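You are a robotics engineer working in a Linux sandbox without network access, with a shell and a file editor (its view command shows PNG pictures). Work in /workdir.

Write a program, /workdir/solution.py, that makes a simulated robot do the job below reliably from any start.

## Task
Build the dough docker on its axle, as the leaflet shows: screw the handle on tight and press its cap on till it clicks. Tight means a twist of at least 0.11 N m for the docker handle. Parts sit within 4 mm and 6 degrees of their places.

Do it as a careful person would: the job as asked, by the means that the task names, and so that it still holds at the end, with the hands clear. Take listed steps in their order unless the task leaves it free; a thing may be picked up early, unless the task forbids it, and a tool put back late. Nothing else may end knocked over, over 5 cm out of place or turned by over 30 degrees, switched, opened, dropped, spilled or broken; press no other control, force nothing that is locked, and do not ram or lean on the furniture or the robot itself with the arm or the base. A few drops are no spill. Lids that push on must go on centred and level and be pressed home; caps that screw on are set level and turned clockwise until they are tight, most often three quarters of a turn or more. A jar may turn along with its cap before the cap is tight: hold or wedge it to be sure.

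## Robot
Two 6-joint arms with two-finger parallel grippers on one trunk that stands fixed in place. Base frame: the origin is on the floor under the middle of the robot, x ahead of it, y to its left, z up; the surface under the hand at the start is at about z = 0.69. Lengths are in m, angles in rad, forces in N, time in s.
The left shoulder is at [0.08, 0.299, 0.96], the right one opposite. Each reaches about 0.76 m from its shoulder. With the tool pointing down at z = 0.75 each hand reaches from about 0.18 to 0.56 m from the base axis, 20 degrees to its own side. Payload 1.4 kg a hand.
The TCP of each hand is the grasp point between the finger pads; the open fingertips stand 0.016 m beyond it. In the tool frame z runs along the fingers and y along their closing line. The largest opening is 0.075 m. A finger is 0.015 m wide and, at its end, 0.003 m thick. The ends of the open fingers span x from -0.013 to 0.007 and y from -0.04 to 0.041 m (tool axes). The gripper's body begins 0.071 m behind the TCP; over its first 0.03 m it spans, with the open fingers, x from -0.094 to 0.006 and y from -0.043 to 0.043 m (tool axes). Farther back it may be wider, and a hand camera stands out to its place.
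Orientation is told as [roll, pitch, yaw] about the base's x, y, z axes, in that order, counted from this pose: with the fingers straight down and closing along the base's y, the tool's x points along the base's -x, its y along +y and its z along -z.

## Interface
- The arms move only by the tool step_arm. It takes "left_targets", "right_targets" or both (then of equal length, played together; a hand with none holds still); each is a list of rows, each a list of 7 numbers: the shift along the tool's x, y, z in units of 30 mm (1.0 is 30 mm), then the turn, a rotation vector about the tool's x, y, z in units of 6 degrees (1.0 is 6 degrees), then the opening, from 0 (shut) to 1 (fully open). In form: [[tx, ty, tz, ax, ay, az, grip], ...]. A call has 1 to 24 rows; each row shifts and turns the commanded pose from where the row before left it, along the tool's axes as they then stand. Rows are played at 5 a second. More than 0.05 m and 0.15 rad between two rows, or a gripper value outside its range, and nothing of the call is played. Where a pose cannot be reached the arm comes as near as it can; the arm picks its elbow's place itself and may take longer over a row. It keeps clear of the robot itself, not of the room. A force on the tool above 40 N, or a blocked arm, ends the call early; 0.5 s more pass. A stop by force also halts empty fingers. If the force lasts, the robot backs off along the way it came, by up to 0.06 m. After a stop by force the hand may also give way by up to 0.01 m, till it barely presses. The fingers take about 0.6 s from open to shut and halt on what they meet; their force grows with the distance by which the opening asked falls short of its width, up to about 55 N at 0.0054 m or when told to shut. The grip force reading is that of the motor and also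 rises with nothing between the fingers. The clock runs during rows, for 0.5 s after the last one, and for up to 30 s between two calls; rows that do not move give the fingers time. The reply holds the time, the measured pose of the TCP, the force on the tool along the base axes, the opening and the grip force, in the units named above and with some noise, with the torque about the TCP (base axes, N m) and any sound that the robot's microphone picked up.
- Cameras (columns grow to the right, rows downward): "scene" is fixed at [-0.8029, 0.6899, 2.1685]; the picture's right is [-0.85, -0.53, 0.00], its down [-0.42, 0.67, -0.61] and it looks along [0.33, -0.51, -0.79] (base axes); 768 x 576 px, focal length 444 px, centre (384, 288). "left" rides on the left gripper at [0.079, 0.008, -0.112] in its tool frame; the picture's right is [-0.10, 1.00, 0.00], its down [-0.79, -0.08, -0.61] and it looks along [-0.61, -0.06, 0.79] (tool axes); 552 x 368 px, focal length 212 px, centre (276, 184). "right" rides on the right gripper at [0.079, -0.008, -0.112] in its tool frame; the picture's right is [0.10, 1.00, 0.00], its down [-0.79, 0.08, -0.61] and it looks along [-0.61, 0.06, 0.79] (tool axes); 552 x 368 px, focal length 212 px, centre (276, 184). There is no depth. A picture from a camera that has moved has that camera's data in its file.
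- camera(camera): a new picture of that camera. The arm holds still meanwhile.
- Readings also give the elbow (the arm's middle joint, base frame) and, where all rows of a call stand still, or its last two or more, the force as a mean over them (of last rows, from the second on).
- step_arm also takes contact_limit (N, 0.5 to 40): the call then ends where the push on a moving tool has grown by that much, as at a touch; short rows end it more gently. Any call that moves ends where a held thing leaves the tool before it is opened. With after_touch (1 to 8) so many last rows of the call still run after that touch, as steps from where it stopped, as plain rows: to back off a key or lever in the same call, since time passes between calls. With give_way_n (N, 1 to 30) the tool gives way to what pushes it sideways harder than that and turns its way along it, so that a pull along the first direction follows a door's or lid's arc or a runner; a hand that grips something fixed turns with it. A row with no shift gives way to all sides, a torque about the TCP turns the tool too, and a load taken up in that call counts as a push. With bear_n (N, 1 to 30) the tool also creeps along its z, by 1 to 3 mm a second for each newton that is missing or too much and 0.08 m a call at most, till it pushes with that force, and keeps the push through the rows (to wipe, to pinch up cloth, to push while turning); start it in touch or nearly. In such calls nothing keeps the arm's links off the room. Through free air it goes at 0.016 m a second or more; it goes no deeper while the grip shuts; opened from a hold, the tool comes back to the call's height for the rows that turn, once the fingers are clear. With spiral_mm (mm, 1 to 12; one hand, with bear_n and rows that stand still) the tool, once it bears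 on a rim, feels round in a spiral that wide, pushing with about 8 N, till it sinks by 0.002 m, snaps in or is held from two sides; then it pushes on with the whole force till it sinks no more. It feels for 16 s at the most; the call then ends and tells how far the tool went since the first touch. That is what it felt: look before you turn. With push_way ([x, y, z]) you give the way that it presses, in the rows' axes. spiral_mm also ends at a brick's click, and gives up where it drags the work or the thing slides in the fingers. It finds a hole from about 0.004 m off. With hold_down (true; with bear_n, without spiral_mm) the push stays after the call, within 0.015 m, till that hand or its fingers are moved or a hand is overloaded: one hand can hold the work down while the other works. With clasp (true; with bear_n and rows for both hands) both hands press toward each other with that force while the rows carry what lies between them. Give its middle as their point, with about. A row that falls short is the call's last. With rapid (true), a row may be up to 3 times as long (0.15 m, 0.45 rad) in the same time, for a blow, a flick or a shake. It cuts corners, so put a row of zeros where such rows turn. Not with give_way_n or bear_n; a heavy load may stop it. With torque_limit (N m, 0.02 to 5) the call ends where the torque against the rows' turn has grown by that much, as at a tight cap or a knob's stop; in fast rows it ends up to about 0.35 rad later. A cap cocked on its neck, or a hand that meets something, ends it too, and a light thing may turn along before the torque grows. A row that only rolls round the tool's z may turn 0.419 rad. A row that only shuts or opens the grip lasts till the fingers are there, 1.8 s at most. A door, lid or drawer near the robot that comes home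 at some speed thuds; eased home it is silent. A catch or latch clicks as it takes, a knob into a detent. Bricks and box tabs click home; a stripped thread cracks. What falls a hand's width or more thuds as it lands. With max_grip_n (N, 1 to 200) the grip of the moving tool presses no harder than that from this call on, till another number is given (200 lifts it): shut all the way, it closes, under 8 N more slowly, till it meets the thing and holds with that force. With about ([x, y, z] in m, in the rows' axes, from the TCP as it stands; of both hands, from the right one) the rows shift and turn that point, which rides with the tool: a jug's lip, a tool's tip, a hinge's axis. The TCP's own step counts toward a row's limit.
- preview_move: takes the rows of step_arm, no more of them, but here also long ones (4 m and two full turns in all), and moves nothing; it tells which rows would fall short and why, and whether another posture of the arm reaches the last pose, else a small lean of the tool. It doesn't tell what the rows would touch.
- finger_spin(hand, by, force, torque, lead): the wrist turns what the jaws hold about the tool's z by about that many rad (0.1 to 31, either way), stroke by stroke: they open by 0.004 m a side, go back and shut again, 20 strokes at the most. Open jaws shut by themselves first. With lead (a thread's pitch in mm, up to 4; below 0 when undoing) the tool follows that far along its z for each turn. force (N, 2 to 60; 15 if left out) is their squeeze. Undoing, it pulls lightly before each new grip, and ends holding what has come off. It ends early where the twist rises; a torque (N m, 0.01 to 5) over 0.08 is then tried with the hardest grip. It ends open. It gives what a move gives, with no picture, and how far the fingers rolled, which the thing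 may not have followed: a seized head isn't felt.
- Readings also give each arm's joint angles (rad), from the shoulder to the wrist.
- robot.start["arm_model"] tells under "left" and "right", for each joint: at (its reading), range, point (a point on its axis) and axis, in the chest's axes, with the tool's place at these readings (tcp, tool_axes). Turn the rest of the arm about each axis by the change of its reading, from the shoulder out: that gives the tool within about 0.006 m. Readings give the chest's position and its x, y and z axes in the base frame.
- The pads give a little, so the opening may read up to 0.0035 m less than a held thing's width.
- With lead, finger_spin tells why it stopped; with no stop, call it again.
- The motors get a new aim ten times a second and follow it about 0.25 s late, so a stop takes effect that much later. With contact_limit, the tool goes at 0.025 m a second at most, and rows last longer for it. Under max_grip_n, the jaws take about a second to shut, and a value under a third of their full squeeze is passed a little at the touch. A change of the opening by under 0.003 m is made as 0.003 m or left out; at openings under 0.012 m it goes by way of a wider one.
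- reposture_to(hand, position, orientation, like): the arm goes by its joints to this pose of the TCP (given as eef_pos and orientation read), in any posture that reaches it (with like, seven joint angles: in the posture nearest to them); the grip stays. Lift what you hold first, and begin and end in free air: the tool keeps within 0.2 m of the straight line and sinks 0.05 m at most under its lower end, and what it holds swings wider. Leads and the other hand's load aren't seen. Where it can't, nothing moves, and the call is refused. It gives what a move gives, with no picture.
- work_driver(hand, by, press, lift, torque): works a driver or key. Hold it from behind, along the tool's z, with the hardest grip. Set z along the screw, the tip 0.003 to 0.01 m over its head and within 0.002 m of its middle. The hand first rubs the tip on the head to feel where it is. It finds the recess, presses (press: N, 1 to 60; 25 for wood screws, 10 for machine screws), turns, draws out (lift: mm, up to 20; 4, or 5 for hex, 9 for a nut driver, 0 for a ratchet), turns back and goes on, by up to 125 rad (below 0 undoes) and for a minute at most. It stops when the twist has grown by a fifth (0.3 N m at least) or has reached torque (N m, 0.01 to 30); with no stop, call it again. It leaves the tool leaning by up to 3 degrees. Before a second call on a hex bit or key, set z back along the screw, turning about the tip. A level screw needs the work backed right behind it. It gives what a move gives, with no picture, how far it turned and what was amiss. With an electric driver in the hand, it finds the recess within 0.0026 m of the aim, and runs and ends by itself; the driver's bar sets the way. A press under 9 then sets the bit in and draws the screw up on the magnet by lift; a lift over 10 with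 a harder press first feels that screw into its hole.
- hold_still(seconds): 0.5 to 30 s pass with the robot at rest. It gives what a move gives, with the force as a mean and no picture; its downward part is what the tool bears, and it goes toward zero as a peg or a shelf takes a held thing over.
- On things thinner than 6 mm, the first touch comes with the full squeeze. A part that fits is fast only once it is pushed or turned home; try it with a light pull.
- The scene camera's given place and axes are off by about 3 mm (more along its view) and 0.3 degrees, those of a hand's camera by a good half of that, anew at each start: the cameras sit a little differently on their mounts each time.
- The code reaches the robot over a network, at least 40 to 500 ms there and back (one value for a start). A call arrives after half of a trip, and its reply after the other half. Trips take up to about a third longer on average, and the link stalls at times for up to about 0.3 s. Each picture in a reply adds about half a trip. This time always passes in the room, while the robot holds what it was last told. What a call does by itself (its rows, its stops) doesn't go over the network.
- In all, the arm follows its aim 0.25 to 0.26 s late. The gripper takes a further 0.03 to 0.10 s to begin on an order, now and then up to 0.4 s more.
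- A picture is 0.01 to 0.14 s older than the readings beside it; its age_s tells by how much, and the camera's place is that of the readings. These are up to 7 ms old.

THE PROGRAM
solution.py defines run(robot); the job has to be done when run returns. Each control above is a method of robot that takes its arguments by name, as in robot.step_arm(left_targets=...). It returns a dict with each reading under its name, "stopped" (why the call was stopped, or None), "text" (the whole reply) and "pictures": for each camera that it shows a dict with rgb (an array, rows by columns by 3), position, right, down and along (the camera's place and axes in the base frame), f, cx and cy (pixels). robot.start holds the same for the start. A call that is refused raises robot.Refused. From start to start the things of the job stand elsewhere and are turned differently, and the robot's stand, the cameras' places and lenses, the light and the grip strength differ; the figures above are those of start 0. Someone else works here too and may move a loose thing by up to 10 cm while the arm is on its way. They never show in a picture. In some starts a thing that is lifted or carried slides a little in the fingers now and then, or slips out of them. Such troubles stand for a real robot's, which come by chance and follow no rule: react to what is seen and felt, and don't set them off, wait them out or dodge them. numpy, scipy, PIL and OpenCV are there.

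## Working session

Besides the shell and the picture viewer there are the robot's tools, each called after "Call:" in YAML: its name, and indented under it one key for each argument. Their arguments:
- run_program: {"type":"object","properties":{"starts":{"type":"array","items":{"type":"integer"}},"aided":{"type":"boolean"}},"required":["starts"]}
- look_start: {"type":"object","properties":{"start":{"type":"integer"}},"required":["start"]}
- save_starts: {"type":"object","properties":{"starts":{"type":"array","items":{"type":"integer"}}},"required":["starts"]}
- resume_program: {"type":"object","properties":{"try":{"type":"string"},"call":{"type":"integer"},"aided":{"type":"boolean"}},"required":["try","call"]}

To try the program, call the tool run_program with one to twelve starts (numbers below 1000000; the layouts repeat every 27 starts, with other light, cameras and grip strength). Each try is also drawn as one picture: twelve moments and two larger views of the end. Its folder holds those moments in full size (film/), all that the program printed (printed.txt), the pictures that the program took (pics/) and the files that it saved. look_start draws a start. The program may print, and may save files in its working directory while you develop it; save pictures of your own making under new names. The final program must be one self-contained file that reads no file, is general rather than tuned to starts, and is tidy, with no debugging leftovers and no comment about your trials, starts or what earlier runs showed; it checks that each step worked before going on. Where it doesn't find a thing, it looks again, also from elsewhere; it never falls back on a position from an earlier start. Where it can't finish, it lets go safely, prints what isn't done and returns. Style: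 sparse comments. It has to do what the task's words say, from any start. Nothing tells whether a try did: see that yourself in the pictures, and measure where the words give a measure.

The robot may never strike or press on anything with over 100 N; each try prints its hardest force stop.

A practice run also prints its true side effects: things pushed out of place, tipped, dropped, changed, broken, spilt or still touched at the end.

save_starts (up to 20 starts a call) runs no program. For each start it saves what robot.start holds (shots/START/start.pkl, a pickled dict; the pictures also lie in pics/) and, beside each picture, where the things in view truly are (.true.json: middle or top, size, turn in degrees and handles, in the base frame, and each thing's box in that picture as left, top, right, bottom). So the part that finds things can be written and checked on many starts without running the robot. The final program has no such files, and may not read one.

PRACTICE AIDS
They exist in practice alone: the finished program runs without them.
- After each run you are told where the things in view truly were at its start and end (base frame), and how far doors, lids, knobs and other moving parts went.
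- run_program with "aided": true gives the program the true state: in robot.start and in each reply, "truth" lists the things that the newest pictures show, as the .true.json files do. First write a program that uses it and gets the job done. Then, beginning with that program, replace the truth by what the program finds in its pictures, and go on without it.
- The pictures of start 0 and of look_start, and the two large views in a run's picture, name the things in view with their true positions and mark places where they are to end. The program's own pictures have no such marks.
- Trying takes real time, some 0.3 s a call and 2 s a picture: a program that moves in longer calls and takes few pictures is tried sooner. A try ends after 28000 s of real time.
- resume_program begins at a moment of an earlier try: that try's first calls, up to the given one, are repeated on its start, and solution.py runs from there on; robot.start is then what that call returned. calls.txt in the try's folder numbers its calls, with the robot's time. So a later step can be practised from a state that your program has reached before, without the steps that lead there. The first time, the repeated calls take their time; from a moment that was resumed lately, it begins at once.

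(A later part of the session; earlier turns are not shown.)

```bash
cd /workdir; show(){ awk -F'[][]' -v a=$2 -v b=$3 '$2>=a && $2<=b' runs/025_start$1/notes.txt | grep "${4:-.}" | sed 's/  */ /g' | cut -c1-${5:-170}; echo; }; show 49 250 266 "plan\|target\|new\|TROUB\|landed"; show 49 426 442 "plan\|target\|new\|TROUB\|landed"; show 50 252 268 "plan\|target\|new\|TROUB\|landed"; show 50 414 430 "plan\|target\|new\|TROUB\|landed"; show 48 1000 1141 "held\|hover\|gauged\|TROUB\|shut" | head -24; show 50 815 845 "plan\|target\|new\|TROUB\|hooked\|drawn";  show 47 695 720 "plan\|target\|new\|TROUB\|hooked\|drawn"; show 51 695 720 "plan\|target\|new\|TROUB\|hooked\|drawn"; grep -h "held" runs/025_start49/notes.txt | sed 's/[][]/ /g' | awk '{d=sqrt($4*$4+$5*$5+$6*$6); if (d>3.5) print}' | cut -c1-150
```

```text
[253] plan spacer [ 0.5376 -0.1328 0.706 ] 0.0209 ('right', -0.6235, 0.35)
[258] target 0.5141 (np.True_, array([-2.4126, 14.2488]))
[258] TROUBLE the spacer is not where it was
[258] plan spacer [ 0.4703 -0.1527 0.7061] 0.022 ('right', 0.3444, 0.35)
[261] target 0.4829 (np.True_, array([-0.3156, -0.3504]))
[266] landed [-0.5963 -0.5802 0.5986] tip -0.0 [-0.9 0.2 6.4] TRUE ring d=[-8.9 -2.9 0.1] yaw 80.0 tilt 0

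[430] plan spacer [ 0.4722 -0.2235 0.706 ] 0.0173 ('right', -0.4568, 0.35)
[434] target 0.4989 (np.True_, array([-0.2159, 8.7324]))
[434] TROUBLE the spacer is not where it was
[434] plan spacer [ 0.4806 -0.2276 0.706 ] 0.0212 ('right', -0.7897, 0.35)
[436] target 0.5299 (np.True_, array([ 0.0478, -0.0191]))
[442] landed [-0.3377 1.0331 0.7801] tip 0.2 [-1.5 -0.5 3.9] TRUE ring d=[-13.4 -7.5 0. ] yaw 114.0 tilt 0

[256] plan spacer [ 0.4725 -0.0431 0.7059] 0.0167 ('right', 1.837, 0.2)
[260] target 0.5268 (np.True_, array([ 3.578 , -10.0769]))
[260] TROUBLE the spacer is not where it was
[260] plan spacer [ 0.475 -0.0528 0.706 ] 0.022 ('left', -0.7045, 0.38)
[265] target 0.5243 (np.True_, array([ 0.6696, -0.0199]))

[418] plan spacer [ 0.4869 -0.1146 0.7059] 0.0167 ('right', -1.3503, 0.35)
[422] target 0.5962 (np.True_, array([0.4047, 8.1799]))
[422] TROUBLE the spacer is not where it was
[422] plan spacer [ 0.4895 -0.1232 0.7061] 0.0204 ('right', -0.5696, 0.35)
[424] target 0.6242 (np.True_, array([0.6064, 0.2133]))
[430] landed [-1.2116 1.3135 0.6786] tip 0.3 [-1.1 -0.1 5.6] TRUE ring d=[-2.5 -3.3 0.1] yaw 114.0 tilt 0

[1006] hover (0, 0.0045) [ 0.4604 -0.0126 0.942 ] TRUE ring d=[ 1.4 -2.6 -4. ] yaw -26.0 tilt 0
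[1008] gauged 0.4344
[1011] held 0.7707 [ 1.9496 0.5342 -0. ] 0.0 0.2618 w 0.0245 TRUE handle d=[ 5.3 -1. 72.7] yaw 9.0 tilt 0
[1013] held 0.8086 [-2.0919 -1.0034 0. ] 0.0 0.2618 w 0.0245 TRUE handle d=[ 1. 0.6 47.8] yaw 9.0 tilt 0
[1017] hover (0, 0) [ 0.4601 -0.0126 0.9421] TRUE ring d=[ 1.1 -2.6 -4. ] yaw -26.0 tilt 0
[1022] held 0.7686 [2.1009 0.8758 0. ] 0.0 0.2618 w 0.0245 TRUE handle d=[ 3.2 -3.3 71.7] yaw 9.0 tilt 0
[1024] held 0.8498 [-2.0191 -0.5192 -0. ] 0.0 0.2618 w 0.0245 TRUE handle d=[ 3. -3.3 47. ] yaw 9.0 tilt 0
[1024] hover (0.0025, 0) [ 0.4602 -0.0126 0.942 ] TRUE ring d=[ 1.2 -2.6 -4. ] yaw -26.0 tilt 0
[1031] held 0.7647 [ 2.0365 0.4652 -0. ] 0.0 0.2618 w 0.0245 TRUE handle d=[ 3.4 -4.4 71.3] yaw 9.0 tilt 0
[1033] held 0.8723 [-1.8291 -0.3607 0. ] 0.0 0.2618 w 0.0245 TRUE handle d=[-1.6 -0.7 49.1] yaw 9.0 tilt 0
[1035] hover (-0.0025, 0) [ 0.4602 -0.0126 0.942 ] TRUE ring d=[ 1.2 -2.6 -4. ] yaw -26.0 tilt 0
[1040] held 0.7666 [ 1.843 0.3552 -0. ] 0.0 0.2618 w 0.0245 TRUE handle d=[ 3. -3.3 72.9] yaw 9.0 tilt 0
[1042] held 0.8675 [-1.4138 -0.2189 0. ] 0.0 0.2618 w 0.0245 TRUE handle d=[ 0.9 -0.8 49.8] yaw 9.0 tilt 0
[1045] hover (0, 0.002) [ 0.4602 -0.0126 0.942 ] TRUE ring d=[ 1.2 -2.6 -4. ] yaw -26.0 tilt 0
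[1052] held 0.7787 [ 1.3894 0.3076 -0. ] 0.0 0.2618 w 0.0245 TRUE handle d=[ 4.8 -2.1 72.7] yaw 9.0 tilt 0
[1054] held 0.8146 [-2.0466 -0.8462 0. ] 0.0 0.2618 w 0.0245 TRUE handle d=[-0.4 1. 49.7] yaw 9.0 tilt 0
[1057] hover (0, -0.002) [ 0.4602 -0.0126 0.942 ] TRUE ring d=[ 1.2 -2.6 -4. ] yaw -26.0 tilt 0
[1063] held 0.7624 [ 2.0572 0.7767 -0. ] 0.0 0.2618 w 0.0245 TRUE handle d=[ 2.4 -3.6 72.5] yaw 9.0 tilt 0
[1065] held 0.7927 [ 0.0651 -0.011 0. ] 0.0 0.2618 w 0.0245 TRUE handle d=[ 4.6 -5.1 49.6] yaw 9.0 tilt 0
[1065] hover (0.005, 0) [ 0.4602 -0.0126 0.942 ] TRUE ring d=[ 1.2 -2.6 -4. ] yaw -26.0 tilt 0
[1072] held 0.7627 [-0.0322 0.0114 -0. ] 0.0 0.2618 w 0.0245 TRUE handle d=[ 2.7 -2.8 72.6] yaw 9.0 tilt 0
[1074] held 0.8628 [-1.8516 -0.371 0. ] 0.0 0.2618 w 0.0245 TRUE handle d=[-4.5 3. 48.7] yaw 9.0 tilt 0
[1075] hover (-0.005, 0) [ 0.4602 -0.0125 0.942 ] TRUE ring d=[ 1.2 -2.5 -4. ] yaw -26.0 tilt 0
[1077] TROUBLE the cap does not go on
[818] plan cap [0.5022 0.0855 0.7078] 0.0017 ('right', 1.3569, 0.7)
[818] plan cap [0.5252 0.0842 0.7081] 0.002 ('right', 1.1703, 0.6)
[818] slide plan [0.5252 0.0842 0.7081] 0.0195 ('right', array([ 0.2088, 0.6357, -0.7432]), array([ 0. , -0.09 , -0.0001]))
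[824] target 0.6829 (np.True_, array([1.9704, 2.182 ]))
[826] target 0.6942 (np.True_, array([1.2386, 0.678 ]))
[827] hooked [ 4.4634 -1.9506 2.5583] [-2.7 -2.7 2.1] TRUE cap d=[-2.3 -4.1 0.1] yaw -9.0 tilt 0
[830] drawn [ 3.2283 -2.1732 6.0368] [2.1 1.7 0.2]
[833] plan cap [0.5023 0.0855 0.7078] 0.0135 ('right', 1.677, 0.7)
[836] target 0.8562 (False, array([-16.2328, -16.9567]))
[836] TROUBLE the cap is not where it was
[841] new cap [ 0.5221 -0.001 0.708 ] 0.5593
[841] plan cap [ 0.5221 -0.001 0.708 ] 0.0213 ('left', 0.0626, 0.38)
[843] target 0.5956 (np.True_, array([1.4388, 0.373 ]))

[696] plan cap [0.4792 0.129 0.7078] 0.0012 ('left', -2.1478, 0.6)
[696] slide plan [0.4792 0.129 0.7078] 0.0219 ('right', array([ 0.1417, 0.7625, -0.6313]), array([ 0. , -0.09 , 0.0002]))
[702] target 0.6576 (np.True_, array([-0.0958, 0.5003]))
[704] target 0.6148 (np.True_, array([-0.5247, 1.1378]))
[705] hooked [-0.6247 1.1151 3.3951] [-3.2 -1.2 2.1] TRUE cap d=[-7.3 -1.9 -3.2] yaw -20.0 tilt 18
[708] drawn [ 4.4003 -2.4625 6.2569] [2.9 2.4 0.2]
[716] new cap [0.4794 0.0445 0.708 ] 0.6088
[716] plan cap [0.4794 0.0445 0.708 ] 0.0173 ('left', 1.0524, 0.38)
[719] target 0.7021 (np.True_, array([-0.2355, -0.2328]))

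[702] plan cap [0.4921 0.1429 0.7078] 0.0081 ('left', -1.9485, 0.7)
[702] slide plan [0.4921 0.1429 0.7078] 0.022 ('left', array([ 0.0396, -0.6679, -0.7432]), array([0.03 , 0.052 , 0.0002]))
[706] target 0.6565 (np.True_, array([-1.0452, 0.7892]))
[708] target 0.6238 (np.True_, array([-0.636, 1.159]))
[709] hooked [ 0.2664 -0.5235 -0.3194] [-2.8 -0.2 1.2] TRUE flange d=[ 83.9 2.1 -71.2] yaw -92.0 tilt 0
[711] drawn [3.6054 1.8034 3.5118] [-3.6 0.1 0.5]
[716] new cap [0.5197 0.1893 0.708 ] 0.5359
[716] plan cap [0.5197 0.1893 0.708 ] 0.0211 ('left', -1.356, 0.38)
[719] target 0.7638 (np.True_, array([1.2374, 0.0134]))

 270     held 0.6428  -7.3459 -0.2756  0.      0.0 0.2618 w 0.0246 TRUE ring d= -16.4  -5.8   1.1  yaw 80.0 tilt 0
 356     held 0.5939  -7.6862 -0.4601  0.      0.0 0.2618 w 0.024 TRUE ring d= -17.3  -9.2   0.5  yaw -22.0 tilt 1
 533     held 0.682  -7.4608 -0.7684  0.      0.0 0.2618 w 0.0249 TRUE ring d= -19.4 -11.    0.7  yaw 12.0 tilt 1
 536     held 0.4595  8.5951 1.0549 0.      0.0 0.2618 w 0.0249 TRUE ring d= -11.5  -5.4   1.1  yaw 30.0 tilt 0
```

```bash
cd /workdir/dev; wc -l *.py; cat job.py
```

```text
   382 core.py
   345 core_v2.py
   369 core_v3.py
    17 crops.py
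    21 e1.py
    28 e2.py
    43 e3.py
    29 e4.py
    47 harness.py
   812 job.py
   603 job_v1.py
   661 job_v2.py
   672 job_v3.py
   754 job_v4.py
    68 lib0.py
   213 map.py
    17 mont.py
    15 pics.py
    30 rec.py
    34 replay.py
   141 room.py
   124 room_v3.py
   114 solid.py
   241 vis.py
    95 vis0.py
   201 vis1.py
   240 vis_v3.py
   132 x1.py
   117 x1b.py
    25 x2.py
    95 x3.py
    40 x4.py
    28 x5.py
    31 x6.py
    33 x7.py
  6817 total


STACK = ['flange'] + ['wheel', 'spacer'] * 6 + ['wheel', 'flange']
# Opening that the fingers read round each thing, and where it lies between them.
WIDTHS = {'wheel': 0.0328, 'flange': 0.0385, 'spacer': 0.0248, 'cap': 0.0245, 'handle': 0.0253}
PINCH, CLASP = np.array([0.0005, 0, 0.0135]), np.array([-0.004, 0, 0.0])
PERIODS = {'wheel': PIN_PITCH, 'handle': np.pi / 2, 'mounted': np.pi / 2}
SEATED, CROWN = TIP - 0.007, SHOULDER + 0.07
FINGERTIPS, TWIST = np.array([0.003, 0, 0.017]), 0.18
# How far off the axis a thing rests on its rim.
RIMS = {'flange': 0.011, 'handle': 0.0075, 'cap': 0.0045}
LIFT, LEANS = 0.055 * UP, (-0.1, 0.72)
ROOMY, SNUG, TIGHT = 0.016, 0.011, 0.007


def half(kind):
    return 0.035 if kind == 'handle' else SHAPES[kind][2] / 2


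def radius_of(kind):
    return 0.018 if kind == 'handle' else reach_of(kind)


def opening(kind):
    return {'wheel': 0.0405, 'cap': 0.047, 'handle': 0.052}.get(kind) or WIDTHS[kind] + 0.013


def grip_point(kind):
    return CLASP if kind == 'handle' else PINCH


def snap(kind, yaw, spin):
    """The nearest yaw at which the fingers meet a wheel between its pins, or the handle on its flats."""
    if kind not in PERIODS:
        return yaw
    return yaw + wrap(spin + (kind == 'wheel') * PIN_PITCH / 2 - yaw, PERIODS[kind])


def hook(mark, way):
    """Where the shut fingertips go, from a thing's middle, to slide it this way."""
    return -0.026 * way / norm(way) - 0.001 * UP if mark.kind == 'cap' else half(mark.kind) * mark.up[:, 2]


class Held:
    """A thing in the fingers: its middle and axes in the tool's frame, with its x along the hand's heading."""

    def __init__(self, kind, p, axes):
        self.kind, self.p, self.axes, self.first = kind, p, axes, None

    def balls(self):
        ends = (-0.02, 0.02) if self.kind == 'handle' else (0.0,)
        return np.array([[*(self.p + z * self.axes[:, 2]), radius_of(self.kind)] for z in ends])

    def hull(self):
        return self.p + circle(radius_of(self.kind) + 0.003, (-half(self.kind) - 0.002, half(self.kind) + 0.002)) @ self.axes.T

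    def lean(self):
        return np.arctan2(-self.axes[0, 2], -self.axes[2, 2])

    def carry(self, p, yaw):
        """The tool pose that holds the thing level at p, as far as the hand can lean."""
        R = rot([0, 0, yaw]) @ self.axes.T @ rot([0, self.lean() - np.clip(self.lean(), *LEANS), 0])
        return p - R @ self.p, R


class Eyes:
    """Finds the things and keeps the map of them up to date."""

    SURVEY = [(0.35, 0.27, 1.0, 0, 0.15), (0.1, 0.36, 0.99, 0.4, 0.4), (-0.3, 0.25, 0.98, -0.3, 0.05), (-0.45, 0.36, 0.99, 0.4, 0.4),
              (-0.85, 0.3, 1.0, -0.2, 0.2), (-0.8, 0.4, 1.0, 0.5, 0.45), (-0.4, 0.33, 0.99, -0.6, 0.35)]

    def __init__(self, arms, room):
        self.arms, self.room, self.map = arms, room, Map(arms)
        self.tip, self.top = None, COLLAR

    def axis(self, z):
        return np.r_[self.tip.p[:2], z]

    def solid(self, picture, mark, spin=None):
        if picture.shows(mark.p) and norm(mark.p - picture.p) < 0.5:
            find = Outline(picture, mark.kind, mark.p, reach=0.008, spin=spin)
            self.note('   solid', mark.kind, find.misfit, find.uv - picture.pixels(mark.p))  #D
            if find.misfit < (0.5 if mark.kind in PERIODS else 0.42):
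                return [find]
        return []

    def look(self, arm, target=None, most=6):
        """Take a picture, fit the map to it and return what it shows of each mark."""
        picture = arm.shoot()
        finds, block = [], self.room.block
        if arm.held:
            self.inspect(arm, picture)
            picture.hide(picture.tcp + arm.held.hull() @ picture.tool.T)
        if self.tip:
            finds += self.solid(picture, self.tip, None if self.tip is target else self.tip.spin)
            if self.tip.kind == 'mounted':
                picture.hide(self.axis(0) + circle(0.02, (SHOULDER, CROWN + 0.012)))
            if self.top > COLLAR:
                picture.hide(self.axis(0) + circle(PIN_RADIUS + 0.003, (COLLAR - 0.002, self.top + 0.002)))
            finds += self.solid(picture, block, block.spin)
            picture.hide(self.axis(0) + circle(0.008, (BLOCK, TIP + 0.002)))
            picture.hide(block.p + square(0.039, 0.001, (0.001, -0.043)) @ rot([0, 0, block.spin]).T)
        for mark in self.map.of('handle'):
            finds += self.solid(picture, mark, None if mark is target else mark.spin)
        parts = find_parts(picture, most, target.p if target else None)
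        if target and target.kind in SHAPES:
            find = Find(picture, target.kind, target.p, target.up, reach=0.009)
            rivals = [f for f in parts if norm(f.p - find.p) < 0.02]
            self.note('   target', find.misfit, find.misfit < 5 and (find.plausible(0.88), find.uv - picture.pixels(target.p)))  #D
            if find.plausible(0.88 if rivals else 1.0):
                parts = [find] + [f for f in parts if f not in rivals]
        finds += [f for f in parts if self.tip or f.misfit < 0.64]
        pairs = self.map.match(picture, finds)
        for i, find in enumerate(finds):
            if i not in pairs and find.kind in SHAPES and find.misfit < 0.64 and not self.stray(find):
                pairs[i] = self.map.add(find.kind, find.p)
                self.note('   new', find.kind, find.p, find.misfit)  #D
        for i, mark in pairs.items():
            self.map.record(picture, mark, finds[i])
        self.map.keep(picture)
        self.note('look', arm.side, len(finds), len(pairs), picture.error.std() if pairs else '')  #D
        return {mark: finds[i] for i, mark in pairs.items()}

    def stray(self, find):
        """Whether a find is more likely a dark patch beyond the board."""
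        return bool(self.tip) and self.room.inland(find.p) < (0.015 if find.kind == 'cap' else -0.005)

    def inspect(self, arm, picture):
        """Measure how the thing lies in the fingers now."""
        held, p, R = arm.held, picture.tcp, picture.tool
        if held.kind == 'handle':
            start, axes = held.first or (held.p, held.axes)
            find = Outline(picture, 'handle', p + R @ start, R @ axes, reach=0.02, spin=0.0, hinge=R[:, 1])
        else:
            find = Find(picture, held.kind, p + R @ held.p, R @ held.axes, spin=PIN_PITCH / 2)
        self.note('   held', find.misfit, ((find.p - p) @ R - held.p) @ held.axes * 1e3, turn_of(held.axes.T @ R.T @ find.up)[1], find.spin, 'w', arm.width, self.truth(find.p))  #D
        if find.misfit > 0.93:
            return
        held.p, held.axes = (find.p - p) @ R, R.T @ find.up
        if held.kind == 'wheel':
            held.axes = held.axes @ rot([0, 0, wrap(find.spin - PIN_PITCH / 2, PIN_PITCH)])
        held.first = held.first or (held.p, held.axes)

    def stacked(self, arm, kind, below):
        """Whether this part now lies on top of the stack."""
        picture, top = arm.shoot(), self.top + 2 * half(kind)
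        if 'spacer' in (kind, below):
            rings = [ring[ring @ (picture.p - self.axis(top)) > 0] for ring in (circle(0.009, [0], 24), circle(0.0125, [0], 24) - 0.003 * UP)]
            blue = max(np.mean(picture.warmth_at(self.axis(top if kind == 'spacer' else self.top) + ring) < BLUE) for ring in rings[:1 + (kind == 'spacer')])
            self.note('stacked', kind, blue, self.truth(self.axis(top - half(kind))))  #D
            return (blue > 0.4) == (kind == 'spacer')
        picture.hide(self.axis(0) + circle(0.0055, (top, TIP)))
        find = Find(picture, kind, self.axis(top - half(kind)), reach=0.003)
        self.note('stacked', kind, find.misfit, (find.p - self.tip.p)[:2] * 1e3, self.truth(self.axis(top - half(kind))))  #D
        return find.misfit < 0.88 and norm((find.p - self.tip.p)[:2]) < 0.005

    def mounted(self, arm, bottom):
        """Whether the handle stands on the axle; from now on it marks the axis."""
        old = self.tip
        self.tip = self.map.add('mounted', self.axis(bottom + 0.035), (0.003, 0.003, 0.001))
        old.here = False
        if self.tip in self.look(arm, self.tip):
            self.room.posts['axle'] = (self.tip.p, 0.018, CROWN + 0.005)
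            return True
        self.tip.here, self.tip, old.here = False, old, True
        return False

    def survey(self):
        first = len(self.map.pictures)
        skew = np.random.default_rng(first).uniform(-0.25, 0.25) if first else 0.0
        for arm in self.arms:
            self.room.travel(arm, np.r_[arm.q[0], Room.TUCKED, 1.57, 0])
            self.room.park(arm)
        for arm, side in zip(self.arms, (1, -1)):
            for way, out, z, turn, lean in self.SURVEY:
                q = arm.solve(np.r_[(arm.base + out * heading(side * way + skew))[:2], z], tool(side * (way + turn), lean))
                if q is not None:
                    self.room.travel(arm, q)
                    self.look(arm, most=40)
            self.room.park(arm)
        self.map.adjust(2)
        pictures = self.map.pictures[first:]
        block = self.locate(pictures, 'block', *scan(pictures, 'rod', BLOCK, circle(0.03, [0], 6)))
        self.tip = block and self.locate(pictures, 'tip', np.r_[block.p[:2], TIP], 1.0)
        if not self.tip:
            raise Trouble('the axle was not found')
        self.room.block = block
        self.room.posts['axle'] = (self.tip.p, 0.012, TIP)
        for mark in filter(self.stray, self.map.marks):
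            mark.here = False
        self.find_handle(pictures)

    def locate(self, pictures, kind, p, score):
        """A new mark for a solid, if the pictures agree on it."""
        finds = [(picture, Outline(picture, kind, p, reach=0.008, spin=0.0 if kind == 'tip' else None))
                 for picture in pictures if score > 0.05 and picture.shows(p) and norm(p - picture.p) < 0.55]
        self.note('locate', kind, p, score, [(round(float(f.misfit), 2), *map(float, (f.p - p)[:2].round(3))) for _, f in finds])  #D
        finds = [(picture, f) for picture, f in finds if f.misfit < (0.5 if kind == 'handle' else 0.42)]
        if len(finds) < 2:
            return None
        mark = self.map.add(kind, p)
        for picture, find in finds:
            self.map.record(picture, mark, find)
        mark.spin = np.angle(sum(np.exp(4j * f.spin) for _, f in finds)) / 4
        self.map.adjust(3)
        return mark

    def find_handle(self, pictures):
        taken = [(m.p, 0.06 if m.kind == 'block' else 0.022) for m in self.map.marks if m.here]
        mark = self.locate(pictures, 'handle', *scan(pictures, 'handle', BOARD + 0.035, np.outer([-0.025, 0, 0.02], UP), taken))
        if mark:
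            self.room.posts['handle'] = (mark.p, 0.018, BOARD + 0.07)

    def find_tipped(self, picture):
        """Mark a wheel that hangs over the board's rim, if the picture shows one."""
        block, best = self.room.block, (0.64, None)
        for k in range(4):
            out, along = heading(block.spin + k * np.pi / 2), heading(block.spin + (k + 1) * np.pi / 2)
            (depth, length), up = np.roll(BOARD_HALF, k), rot(0.43 * along)
            for p in np.r_[block.p[:2], BOARD + 0.001] + (depth + 0.01) * out + np.outer(np.arange(-length, length, 0.024), along):
                distance = norm(picture.p - p)
                if picture.shows(p) and distance < 0.36 and (picture.p - p) @ up[:, 2] > 0.1 * distance and self.room.fixed(p[None]) > 0.025:
                    find = Find(picture, 'wheel', p, up, reach=0.013)
                    if find.plausible(0.82) and abs(find.p[2] - p[2]) < 0.008 and all(
                            norm(m.p - find.p) > 0.03 for m in self.map.marks if m.here):
                        best = min(best, (find.misfit - 0.3 * np.log(find.colour.sum() / find.ground.sum()), find), key=lambda b: b[0])
        if best[1]:
            self.note('   tipped', best[0], best[1].p, self.truth(best[1].p))  #D
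            self.map.add('wheel', np.r_[best[1].p[:2], BOARD + 0.001], (0.006, 0.006, 0.001)).up = best[1].up

    def view(self, arm, p, turn=0.0):
        """Look at a place from near by, if this arm can."""
        for distance, lean, aside in itertools.product((0.25, 0.35), (0.15, 0.3, 0.45, 0.6), (turn, turn + 0.5, turn - 0.5)):
            yaw = bearing(arm, p) + aside
            R = tool(yaw, lean)
            q = arm.solve(p - distance * tool(yaw, lean + 0.3)[:, 2] - R @ arm.eye, R)
            if arm.ease(q) > ROOMY and self.room.clearance(arm, q, but=['arm']) > 0.025:
                self.room.park(self.arms[arm is self.arms[0]])
                self.room.travel(arm, q)
                self.look(arm, most=40)
                return True
        return False

    def search(self, kind, count, near, thorough=False):
        """Look round, beginning near this place, until the map holds so many of a kind; False if it never does."""
        block = self.room.block
        places = [np.r_[block.p[:2], BOARD] + rot([0, 0, block.spin]) @ [x, y, 0] for x in (-0.1, 0.13) for y in (-0.35, -0.14, 0.14, 0.35)]
        places = [np.r_[near[:2], BOARD]] + sorted(places, key=lambda p: norm(p - near))
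        for p, turn in [*itertools.product(places, (0.4, -0.4)), *itertools.product(places, (1.1, -1.1) * thorough)]:
            if len(self.map.of(kind)) >= count:
                break
            self.note('search', kind, p)  #D
            if not any(self.view(arm, p, turn) for arm in sorted(self.arms, key=lambda a: norm(p - a.base))):
                continue
            if kind == 'handle':
                self.find_handle(self.map.pictures[-3:])
            if kind == 'wheel' and len(self.map.of(kind)) < count:
                self.find_tipped(self.map.pictures[-1])
        return len(self.map.of(kind)) >= count

    def forget(self, mark):
        mark.here = False
        self.room.posts.pop(mark.kind, None)


class Job:
    """The steps of the leaflet. The left hand builds; either hand brings things within its reach."""

    def __init__(self, robot):
        self.left, self.right = self.arms = [Arm(robot, 'left'), Arm(robot, 'right')]
        self.room = Room(self.arms)
        self.eyes = Eyes(self.arms, self.room)
        self.map, self.staged, self.lost = self.eyes.map, None, None
        self.misses, self.turned = [], 0.0
        self.todo = [f'thread a {kind}' for kind in STACK] + ['set the handle on', 'tighten it', 'set the cap on', 'press it home']
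        self.due = Counter(['handle', 'cap'] + STACK)
< truncated lines 314-532 >
            at, R = arm.pose()
            arm.glide(at + way, R, step=0.004, pressing=True, bear_n=2, push_way=[float(x) for x in -R[2]])
            arm.restart()
        self.note('drawn', (arm.place_of(FINGERTIPS) - p - way - tips) * 1e3, arm.force)  #D
        arm.shoot()  #D
        self.rise(arm)
        self.eyes.look(arm)
        self.note('slid', self.truth(p + way))  #D

    def free_spot(self, arm):
        """A mark on the board where this hand can set its load down and the left can take it well; and the yaw for that."""
        held, block = arm.held, self.room.block
        grid = np.mgrid[-0.15:0.151:0.02, -0.38:0.381:0.02, 0:1].reshape(3, -1).T @ rot([0, 0, block.spin]).T
        spots = grid + np.r_[block.p[:2], BOARD + half(held.kind)]
        for mark in self.map.marks:
            if mark.here and mark is not self.eyes.tip:
                spots = spots[norm((spots - mark.p)[:, :2]) > radius_of(held.kind) + (0.08 if mark is block else radius_of(mark.kind) + 0.022)]
        cost = 0.3 * norm(spots - arm.pose()[0]) + sum(np.abs(norm((spots - a.base)[:, :2]) - 0.42) for a in (arm, self.left))
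        if self.staged:
            cost -= norm(spots - self.staged.p) < 0.012
        best, lean = (TIGHT, None), self.lean_for(held.kind)
        for p in spots[np.argsort(cost)][:120]:
            mark = Mark(held.kind, p, (0.004, 0.004, 2e-4))
            mark.spin = snap(held.kind, 0, 0) + bearing(self.left, p)
            gap, yaw = self.stance(arm, mark, np.clip(held.lean(), *LEANS))
            if gap > best[0]:
                best = max(best, (min(gap, self.stance(self.left, mark, lean)[0]), (mark, yaw)), key=lambda b: b[0])
            if best[0] > 0.02:
                break
        if not best[1]:
            raise Trouble('no free place to set a thing down')
        self.note('put', best[1][0].p, best[1][1], best[0])  #D
        return best[1]

    def put(self, arm):
        held = arm.held
        mark, yaw = self.free_spot(arm)
        self.room.park(self.arms[arm is self.left])
        self.room.travel(arm, arm.solve(*held.carry(mark.p + LIFT, yaw)))
        self.eyes.look(arm)
        arm.glide(*held.carry(mark.p + 0.01 * UP, yaw), step=0.006)
        arm.sink(held.p, mark.p[2] - 0.01)
        self.trace(arm, 'set')  #D
        self.staged = self.map.add(held.kind, np.r_[arm.place_of(held.p)[:2], mark.p[2]], mark.spread)
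        self.staged.spin = mark.spin
        arm.release(opening(held.kind))
        self.rise(arm)
        if held.kind == 'handle':
            self.room.posts['handle'] = (self.staged.p, 0.018, BOARD + 0.07)
        self.sight(arm, self.staged)

    def choose(self, kind):
        """The thing of this kind to take next, with its plan."""
        if self.lost is not None:
            self.eyes.search(kind, self.due[kind], self.lost)
            self.lost = None
        if not self.eyes.search(kind, 1, self.eyes.tip.p, thorough=True):
            raise Trouble(f'no {kind} was found')
        best = (-1.0,)
        for mark in sorted(self.map.of(kind), key=lambda m: (m.failures, m is not self.staged, norm(m.p - self.eyes.tip.p))):
            gap, *plan = self.plan(mark)
            best = max(best, (gap, mark, *plan), key=lambda b: b[0])
            if gap > ROOMY:
                break
        if best[0] < SNUG and kind in SHAPES:
            for mark in self.map.of(kind):
                gap, *plan = self.slide_plan(mark)
                self.note('slide plan', mark.p, gap, plan and (plan[0].side, plan[1][:, 2], plan[2]))  #D
                if gap > max(best[0], TIGHT):
                    self.slide(mark, *plan)
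                    return None
        if best[0] < TIGHT:
            raise Trouble(f'a {kind} cannot be reached')
        return best[1:]

    def fetch(self, kind):
        """Get a thing of this kind into the left hand; returns the yaw for the work on the axle."""
        for _ in range(5):
            plan = self.choose(kind)
            if not plan:
                continue
            arm = plan[1]
            self.pick(*plan)
            yaw = self.over_axle(arm.held) if arm is self.left else None
            if yaw is not None:
                return yaw
            self.put(arm)
        raise Trouble(f'the {kind} could not be brought to the axle')

    def hover(self, yaw, top, aside):
        """Hold the thing over the axle, so far ahead and to the left of it, with its underside just over this height."""
        arm, eyes, held = self.left, self.eyes, self.left.held
        low, shift = top + half(held.kind) + 0.006, rot([0, 0, yaw]) @ np.r_[aside, 0]
        if norm(arm.place_of(held.p) - eyes.axis(low)) > 0.04:
            self.room.travel(arm, arm.solve(*held.carry(eyes.axis(low + 0.025), yaw)))
        else:
            self.rise(arm, 0.008 * UP)
            arm.move(*held.carry(eyes.axis(low + 0.025), yaw))
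        eyes.look(arm)
        arm.move(*held.carry(eyes.axis(low) + shift, yaw), step=0.005)
        eyes.look(arm)
        aim = eyes.axis(top + half(held.kind)) + shift
        arm.centre(held.p, aim, 0.006)
        self.note('hover', aside, eyes.tip.p, self.truth(eyes.axis(0.81)))  #D
        return aim

    def gauge(self, yaw, top):
        """Rest the held thing's rim on top of the axle; returns the height that the model gives for its underside there."""
        arm, held = self.left, self.left.held
        if arm.sink(held.p, self.hover(yaw, top, (0, RIMS[held.kind]))[2] - 0.009):
            raise Trouble('the top of the axle was not felt')
        self.trace(arm, 'gauge')  #D
        touch = Touch(arm, held.p - half(held.kind) * held.axes[:, 2], top)
        self.note('gauged', touch.excess()[0] * 1e3)  #D
        if held.kind == 'flange':
            self.map.feel(touch)
        return top + touch.excess()[0]

    def mate(self, yaw, top, depth):
        """Slip the held thing over the top of the axle, at least this deep."""
        arm = self.left
        for aside in ((0, 0), (0.0025, 0), (-0.0025, 0), (0, 0.002), (0, -0.002), (0.005, 0), (-0.005, 0)):
            aim = self.hover(yaw, top, aside) - depth * UP
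            free = arm.sink(arm.held.p, aim[2])
            self.trace(arm, 'mate')  #D
            if free:
                return aim
        raise Trouble(f'the {arm.held.kind} does not go on')

    def back_off(self, width):
        """Let go and draw the hand back from the axle."""
        arm = self.left
        arm.release(width)
        p, R = arm.pose()
        if norm((p - self.eyes.tip.p)[:2]) < 0.035:
            arm.move(p - 0.05 * heading(arm.yaw()) + 0.015 * UP, R)

    def slide_on(self, yaw):
        """Put the held part over the tip and take it down as far as the hand can follow."""
        arm, held, eyes = self.left, self.left.held, self.eyes
        if eyes.top == COLLAR:
            self.gauge(yaw, TIP)
        aim = np.r_[self.mate(yaw, TIP, 0.01)[:2], max(eyes.top + half(held.kind) + 0.006, TIP - 0.062)]
        R = arm.pose()[1]
        arm.glide(aim - R @ held.p, R, step=0.004, pressing=True)
        self.note('lower', aim[2], (arm.place_of(held.p) - aim) * 1e3, arm.force)  #D
        self.back_off(opening(held.kind))

    def thread(self, kind, below):
        arm, eyes = self.left, self.eyes
        yaw, sure = self.fetch(kind), True
        try:
            self.slide_on(yaw)
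        except Dropped as trouble:
            if norm((trouble.place - eyes.tip.p)[:2]) > 0.04:
                raise
            self.note('DROPPED', trouble, arm.place_of(PINCH))  #D
            self.back_off(opening(kind))
            R, sure = tool(yaw, self.lean_for(kind)), False
            self.room.travel(arm, arm.solve(eyes.axis(max(eyes.top + 0.025, TIP - 0.045)) - 0.05 * heading(yaw) - R @ PINCH, R))
        seen, known = eyes.stacked(arm, kind, below), len(self.map.of(kind))
        if not (sure and seen) and (eyes.search(kind, max(known + 1, self.due[kind]), eyes.tip.p) or not (sure or seen)):
            raise Trouble(f'the {kind} is not on the axle')
        self.due[kind] -= 1
        eyes.top += 2 * half(kind)
        self.room.posts['stack'] = (eyes.tip.p, PIN_RADIUS, eyes.top)

    def swing(self, grip, z, yaw, **options):
        """Take the hand round the axle to this yaw; False where the twist stops it."""
        arm = self.left
        path, start = [arm.q], arm.yaw()
        for turn in np.linspace(0, wrap(yaw - start), int(abs(wrap(yaw - start)) / 0.09) + 2)[1:]:
            path.append(arm.solve(*grip.carry(self.eyes.axis(z), start + turn), path[-1]))
            if path[-1] is None:
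                raise Trouble('the hand cannot go round the axle')
        return arm.follow(path[1:], rest=2, **options)

    def seat_handle(self):
        arm = self.left
        yaw = self.fetch('handle')
        aim = self.mate(yaw, self.gauge(yaw, TIP), 0.004)
        arm.sink(arm.held.p, aim[2] - 0.008)
        self.trace(arm, 'seat')  #D
        self.swing(arm.held, arm.place_of(arm.held.p)[2] - 0.001, yaw - np.pi / 2, pressing=True, torque_limit=TWIST)
        self.note('first stroke', arm.place_of(arm.held.p), arm.yaw(), arm.force, arm.torque)  #D
        self.back_off(opening('handle'))
        if not self.eyes.mounted(arm, SEATED):
            self.lost = self.eyes.tip.p
            raise Trouble('the handle did not stay on the axle')
        self.note('seated', self.eyes.tip.p, self.eyes.tip.spin, self.truth(self.eyes.tip.p))  #D

    def tighten(self):
        arm, eyes = self.left, self.eyes
        grip = Held('handle', CLASP, tool(0, self.lean_for('handle')).T)
        first, z, stops = self.over_axle(grip), SEATED + 0.034, 0
        if first is None:
            raise Trouble('the hand cannot go round the axle')
        yaw = snap('handle', first - np.pi / 4 + 0.15, eyes.tip.spin)
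        p, R = grip.carry(eyes.axis(z), yaw)
        arm.grip = opening('handle') / OPENING
        self.room.travel(arm, arm.solve(p - 0.05 * heading(yaw) + 0.015 * UP, R))
        arm.move(p, R)
        for _ in range(40):
            arm.centre(CLASP, eyes.axis(z), within=0.003)
            arm.jaws(0, max_grip_n=35)
            if abs(arm.width - WIDTHS['handle']) > 0.003:
                raise Trouble('the handle was not gripped well')
            start = arm.yaw()
            free = self.swing(grip, z, min(first - np.pi / 2, start - 0.3), pressing=True, torque_limit=TWIST)
            self.turned += start - arm.yaw()
            deep = self.turned > 6 * np.pi
            stops = stops * deep if free else stops + 1
            self.note('stroke', start, arm.yaw(), stops, (arm.place_of(CLASP) - eyes.axis(z)) * 1e3, arm.width, arm.force, arm.torque)  #D
            arm.release(opening('handle'))
            if stops >= (2 if deep else 4):
                break
            self.swing(grip, z, snap('handle', first - np.pi / 4 + 0.15, arm.yaw()))
        else:
            raise Trouble('the handle does not get tight')
        self.back_off(opening('handle'))
        if not eyes.mounted(arm, SHOULDER):
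            raise Trouble('the handle is not seen on the axle')
        self.note('tight', eyes.tip.p, eyes.tip.spin, self.truth(eyes.tip.p))  #D

    def fit_cap(self):
        arm = self.left
        yaw = self.fetch('cap')
        self.mate(yaw, self.gauge(yaw, CROWN), 0.003)
        self.clicks = arm.clicks
        arm.push(15)
        self.note('pushed', arm.clicks - self.clicks, arm.place_of(arm.held.p), arm.force)  #D
        self.back_off(opening('cap'))
        picture = arm.shoot()  #D
        self.note('cap', self.truth(self.eyes.axis(CROWN)))  #D
        self.room.posts['axle'] = (self.eyes.tip.p, 0.018, CROWN + 0.006)

    def press_cap(self):
        arm, eyes = self.left, self.eyes
        tips = Held('cap', FINGERTIPS, tool(0, self.lean_for('cap')).T)
        for force in (15, 19, 23):
            if arm.clicks > self.clicks:
                return
            p, R = tips.carry(eyes.axis(CROWN + 0.012), self.over_axle(tips))
            arm.grip = 0.0
            self.room.travel(arm, arm.solve(p + 0.02 * UP, R))
            eyes.look(arm)
            arm.move(p, R, step=0.005)
            arm.centre(FINGERTIPS, eyes.axis(CROWN + 0.004), 0.006)
            arm.push(force)
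            self.note('pressed', arm.clicks - self.clicks, arm.place_of(FINGERTIPS), arm.force)  #D
            arm.move(p + 0.02 * UP, R)
        if arm.clicks == self.clicks:
            raise Trouble('the cap did not click')

    def recover(self):
        """Get both hands empty and into free air."""
        for arm in self.arms:
            p, R = arm.pose()
            close = self.eyes.tip and norm((p - self.eyes.tip.p)[:2]) < 0.035
            if arm.held:
                clear = self.room.posts['axle'][2] + half(arm.held.kind) + 0.025 if close else BOARD + half(arm.held.kind) + 0.04
                if p[2] < clear:
                    self.rise(arm, (clear + 0.013 - p[2]) * UP)
                self.put(arm)
            elif close:
                self.back_off(0.055)
            elif p[2] < BOARD + 0.06:
                arm.release(arm.width + 0.008 if arm.grip < 0.01 and arm.width > 0.01 else max(arm.width, 0.015))
                self.rise(arm)

    def attempt(self, step, *what):
        for tries in range(8):
            try:
                if tries:
                    self.recover()
                return step(*what)
            except Trouble as trouble:
                self.note('TROUBLE', trouble)  #D
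                last = trouble
                if isinstance(trouble, Dropped):
                    self.lost = trouble.place
        raise last

    def build(self):
        self.attempt(self.eyes.survey)
        for m in self.map.marks: self.note(m.kind, m.hits, m.p, m.spin, self.truth(m.p))  #D
        for kind, count in self.due.items():
            self.attempt(self.eyes.search, kind, count, self.eyes.tip.p)
        steps = [(self.thread, *pair) for pair in zip(STACK, [None] + STACK)]
        for step in steps + [(self.seat_handle,), (self.tighten,), (self.fit_cap,), (self.press_cap,)]:
            self.attempt(*step)
            self.todo.pop(0)

    def retire(self):
        """Set down what is held and take both hands away."""
        for arm in self.arms:
            try:
                self.attempt(self.recover)
            except Trouble:
                if arm.held:
                    arm.sink(arm.held.p, BOARD - 0.01)
                    arm.release(OPENING)
            self.attempt(self.room.park, arm)


def run(robot):
    robot = Rec(robot)  #D
    job = Job(robot)
    for stage in (job.build, job.retire):
        try:
            stage()
        except Trouble as trouble:
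            print(f'Stopped: {trouble}.')
        except Exception:  #D
            import traceback; robot.note(traceback.format_exc()); print('CRASH')  #D
    print('Not done: ' + ', '.join(job.todo) + '.' if job.todo else 'The docker is built.')
    robot.note('END', job.todo); robot.save(); print(' ' * 2500)  #D
```

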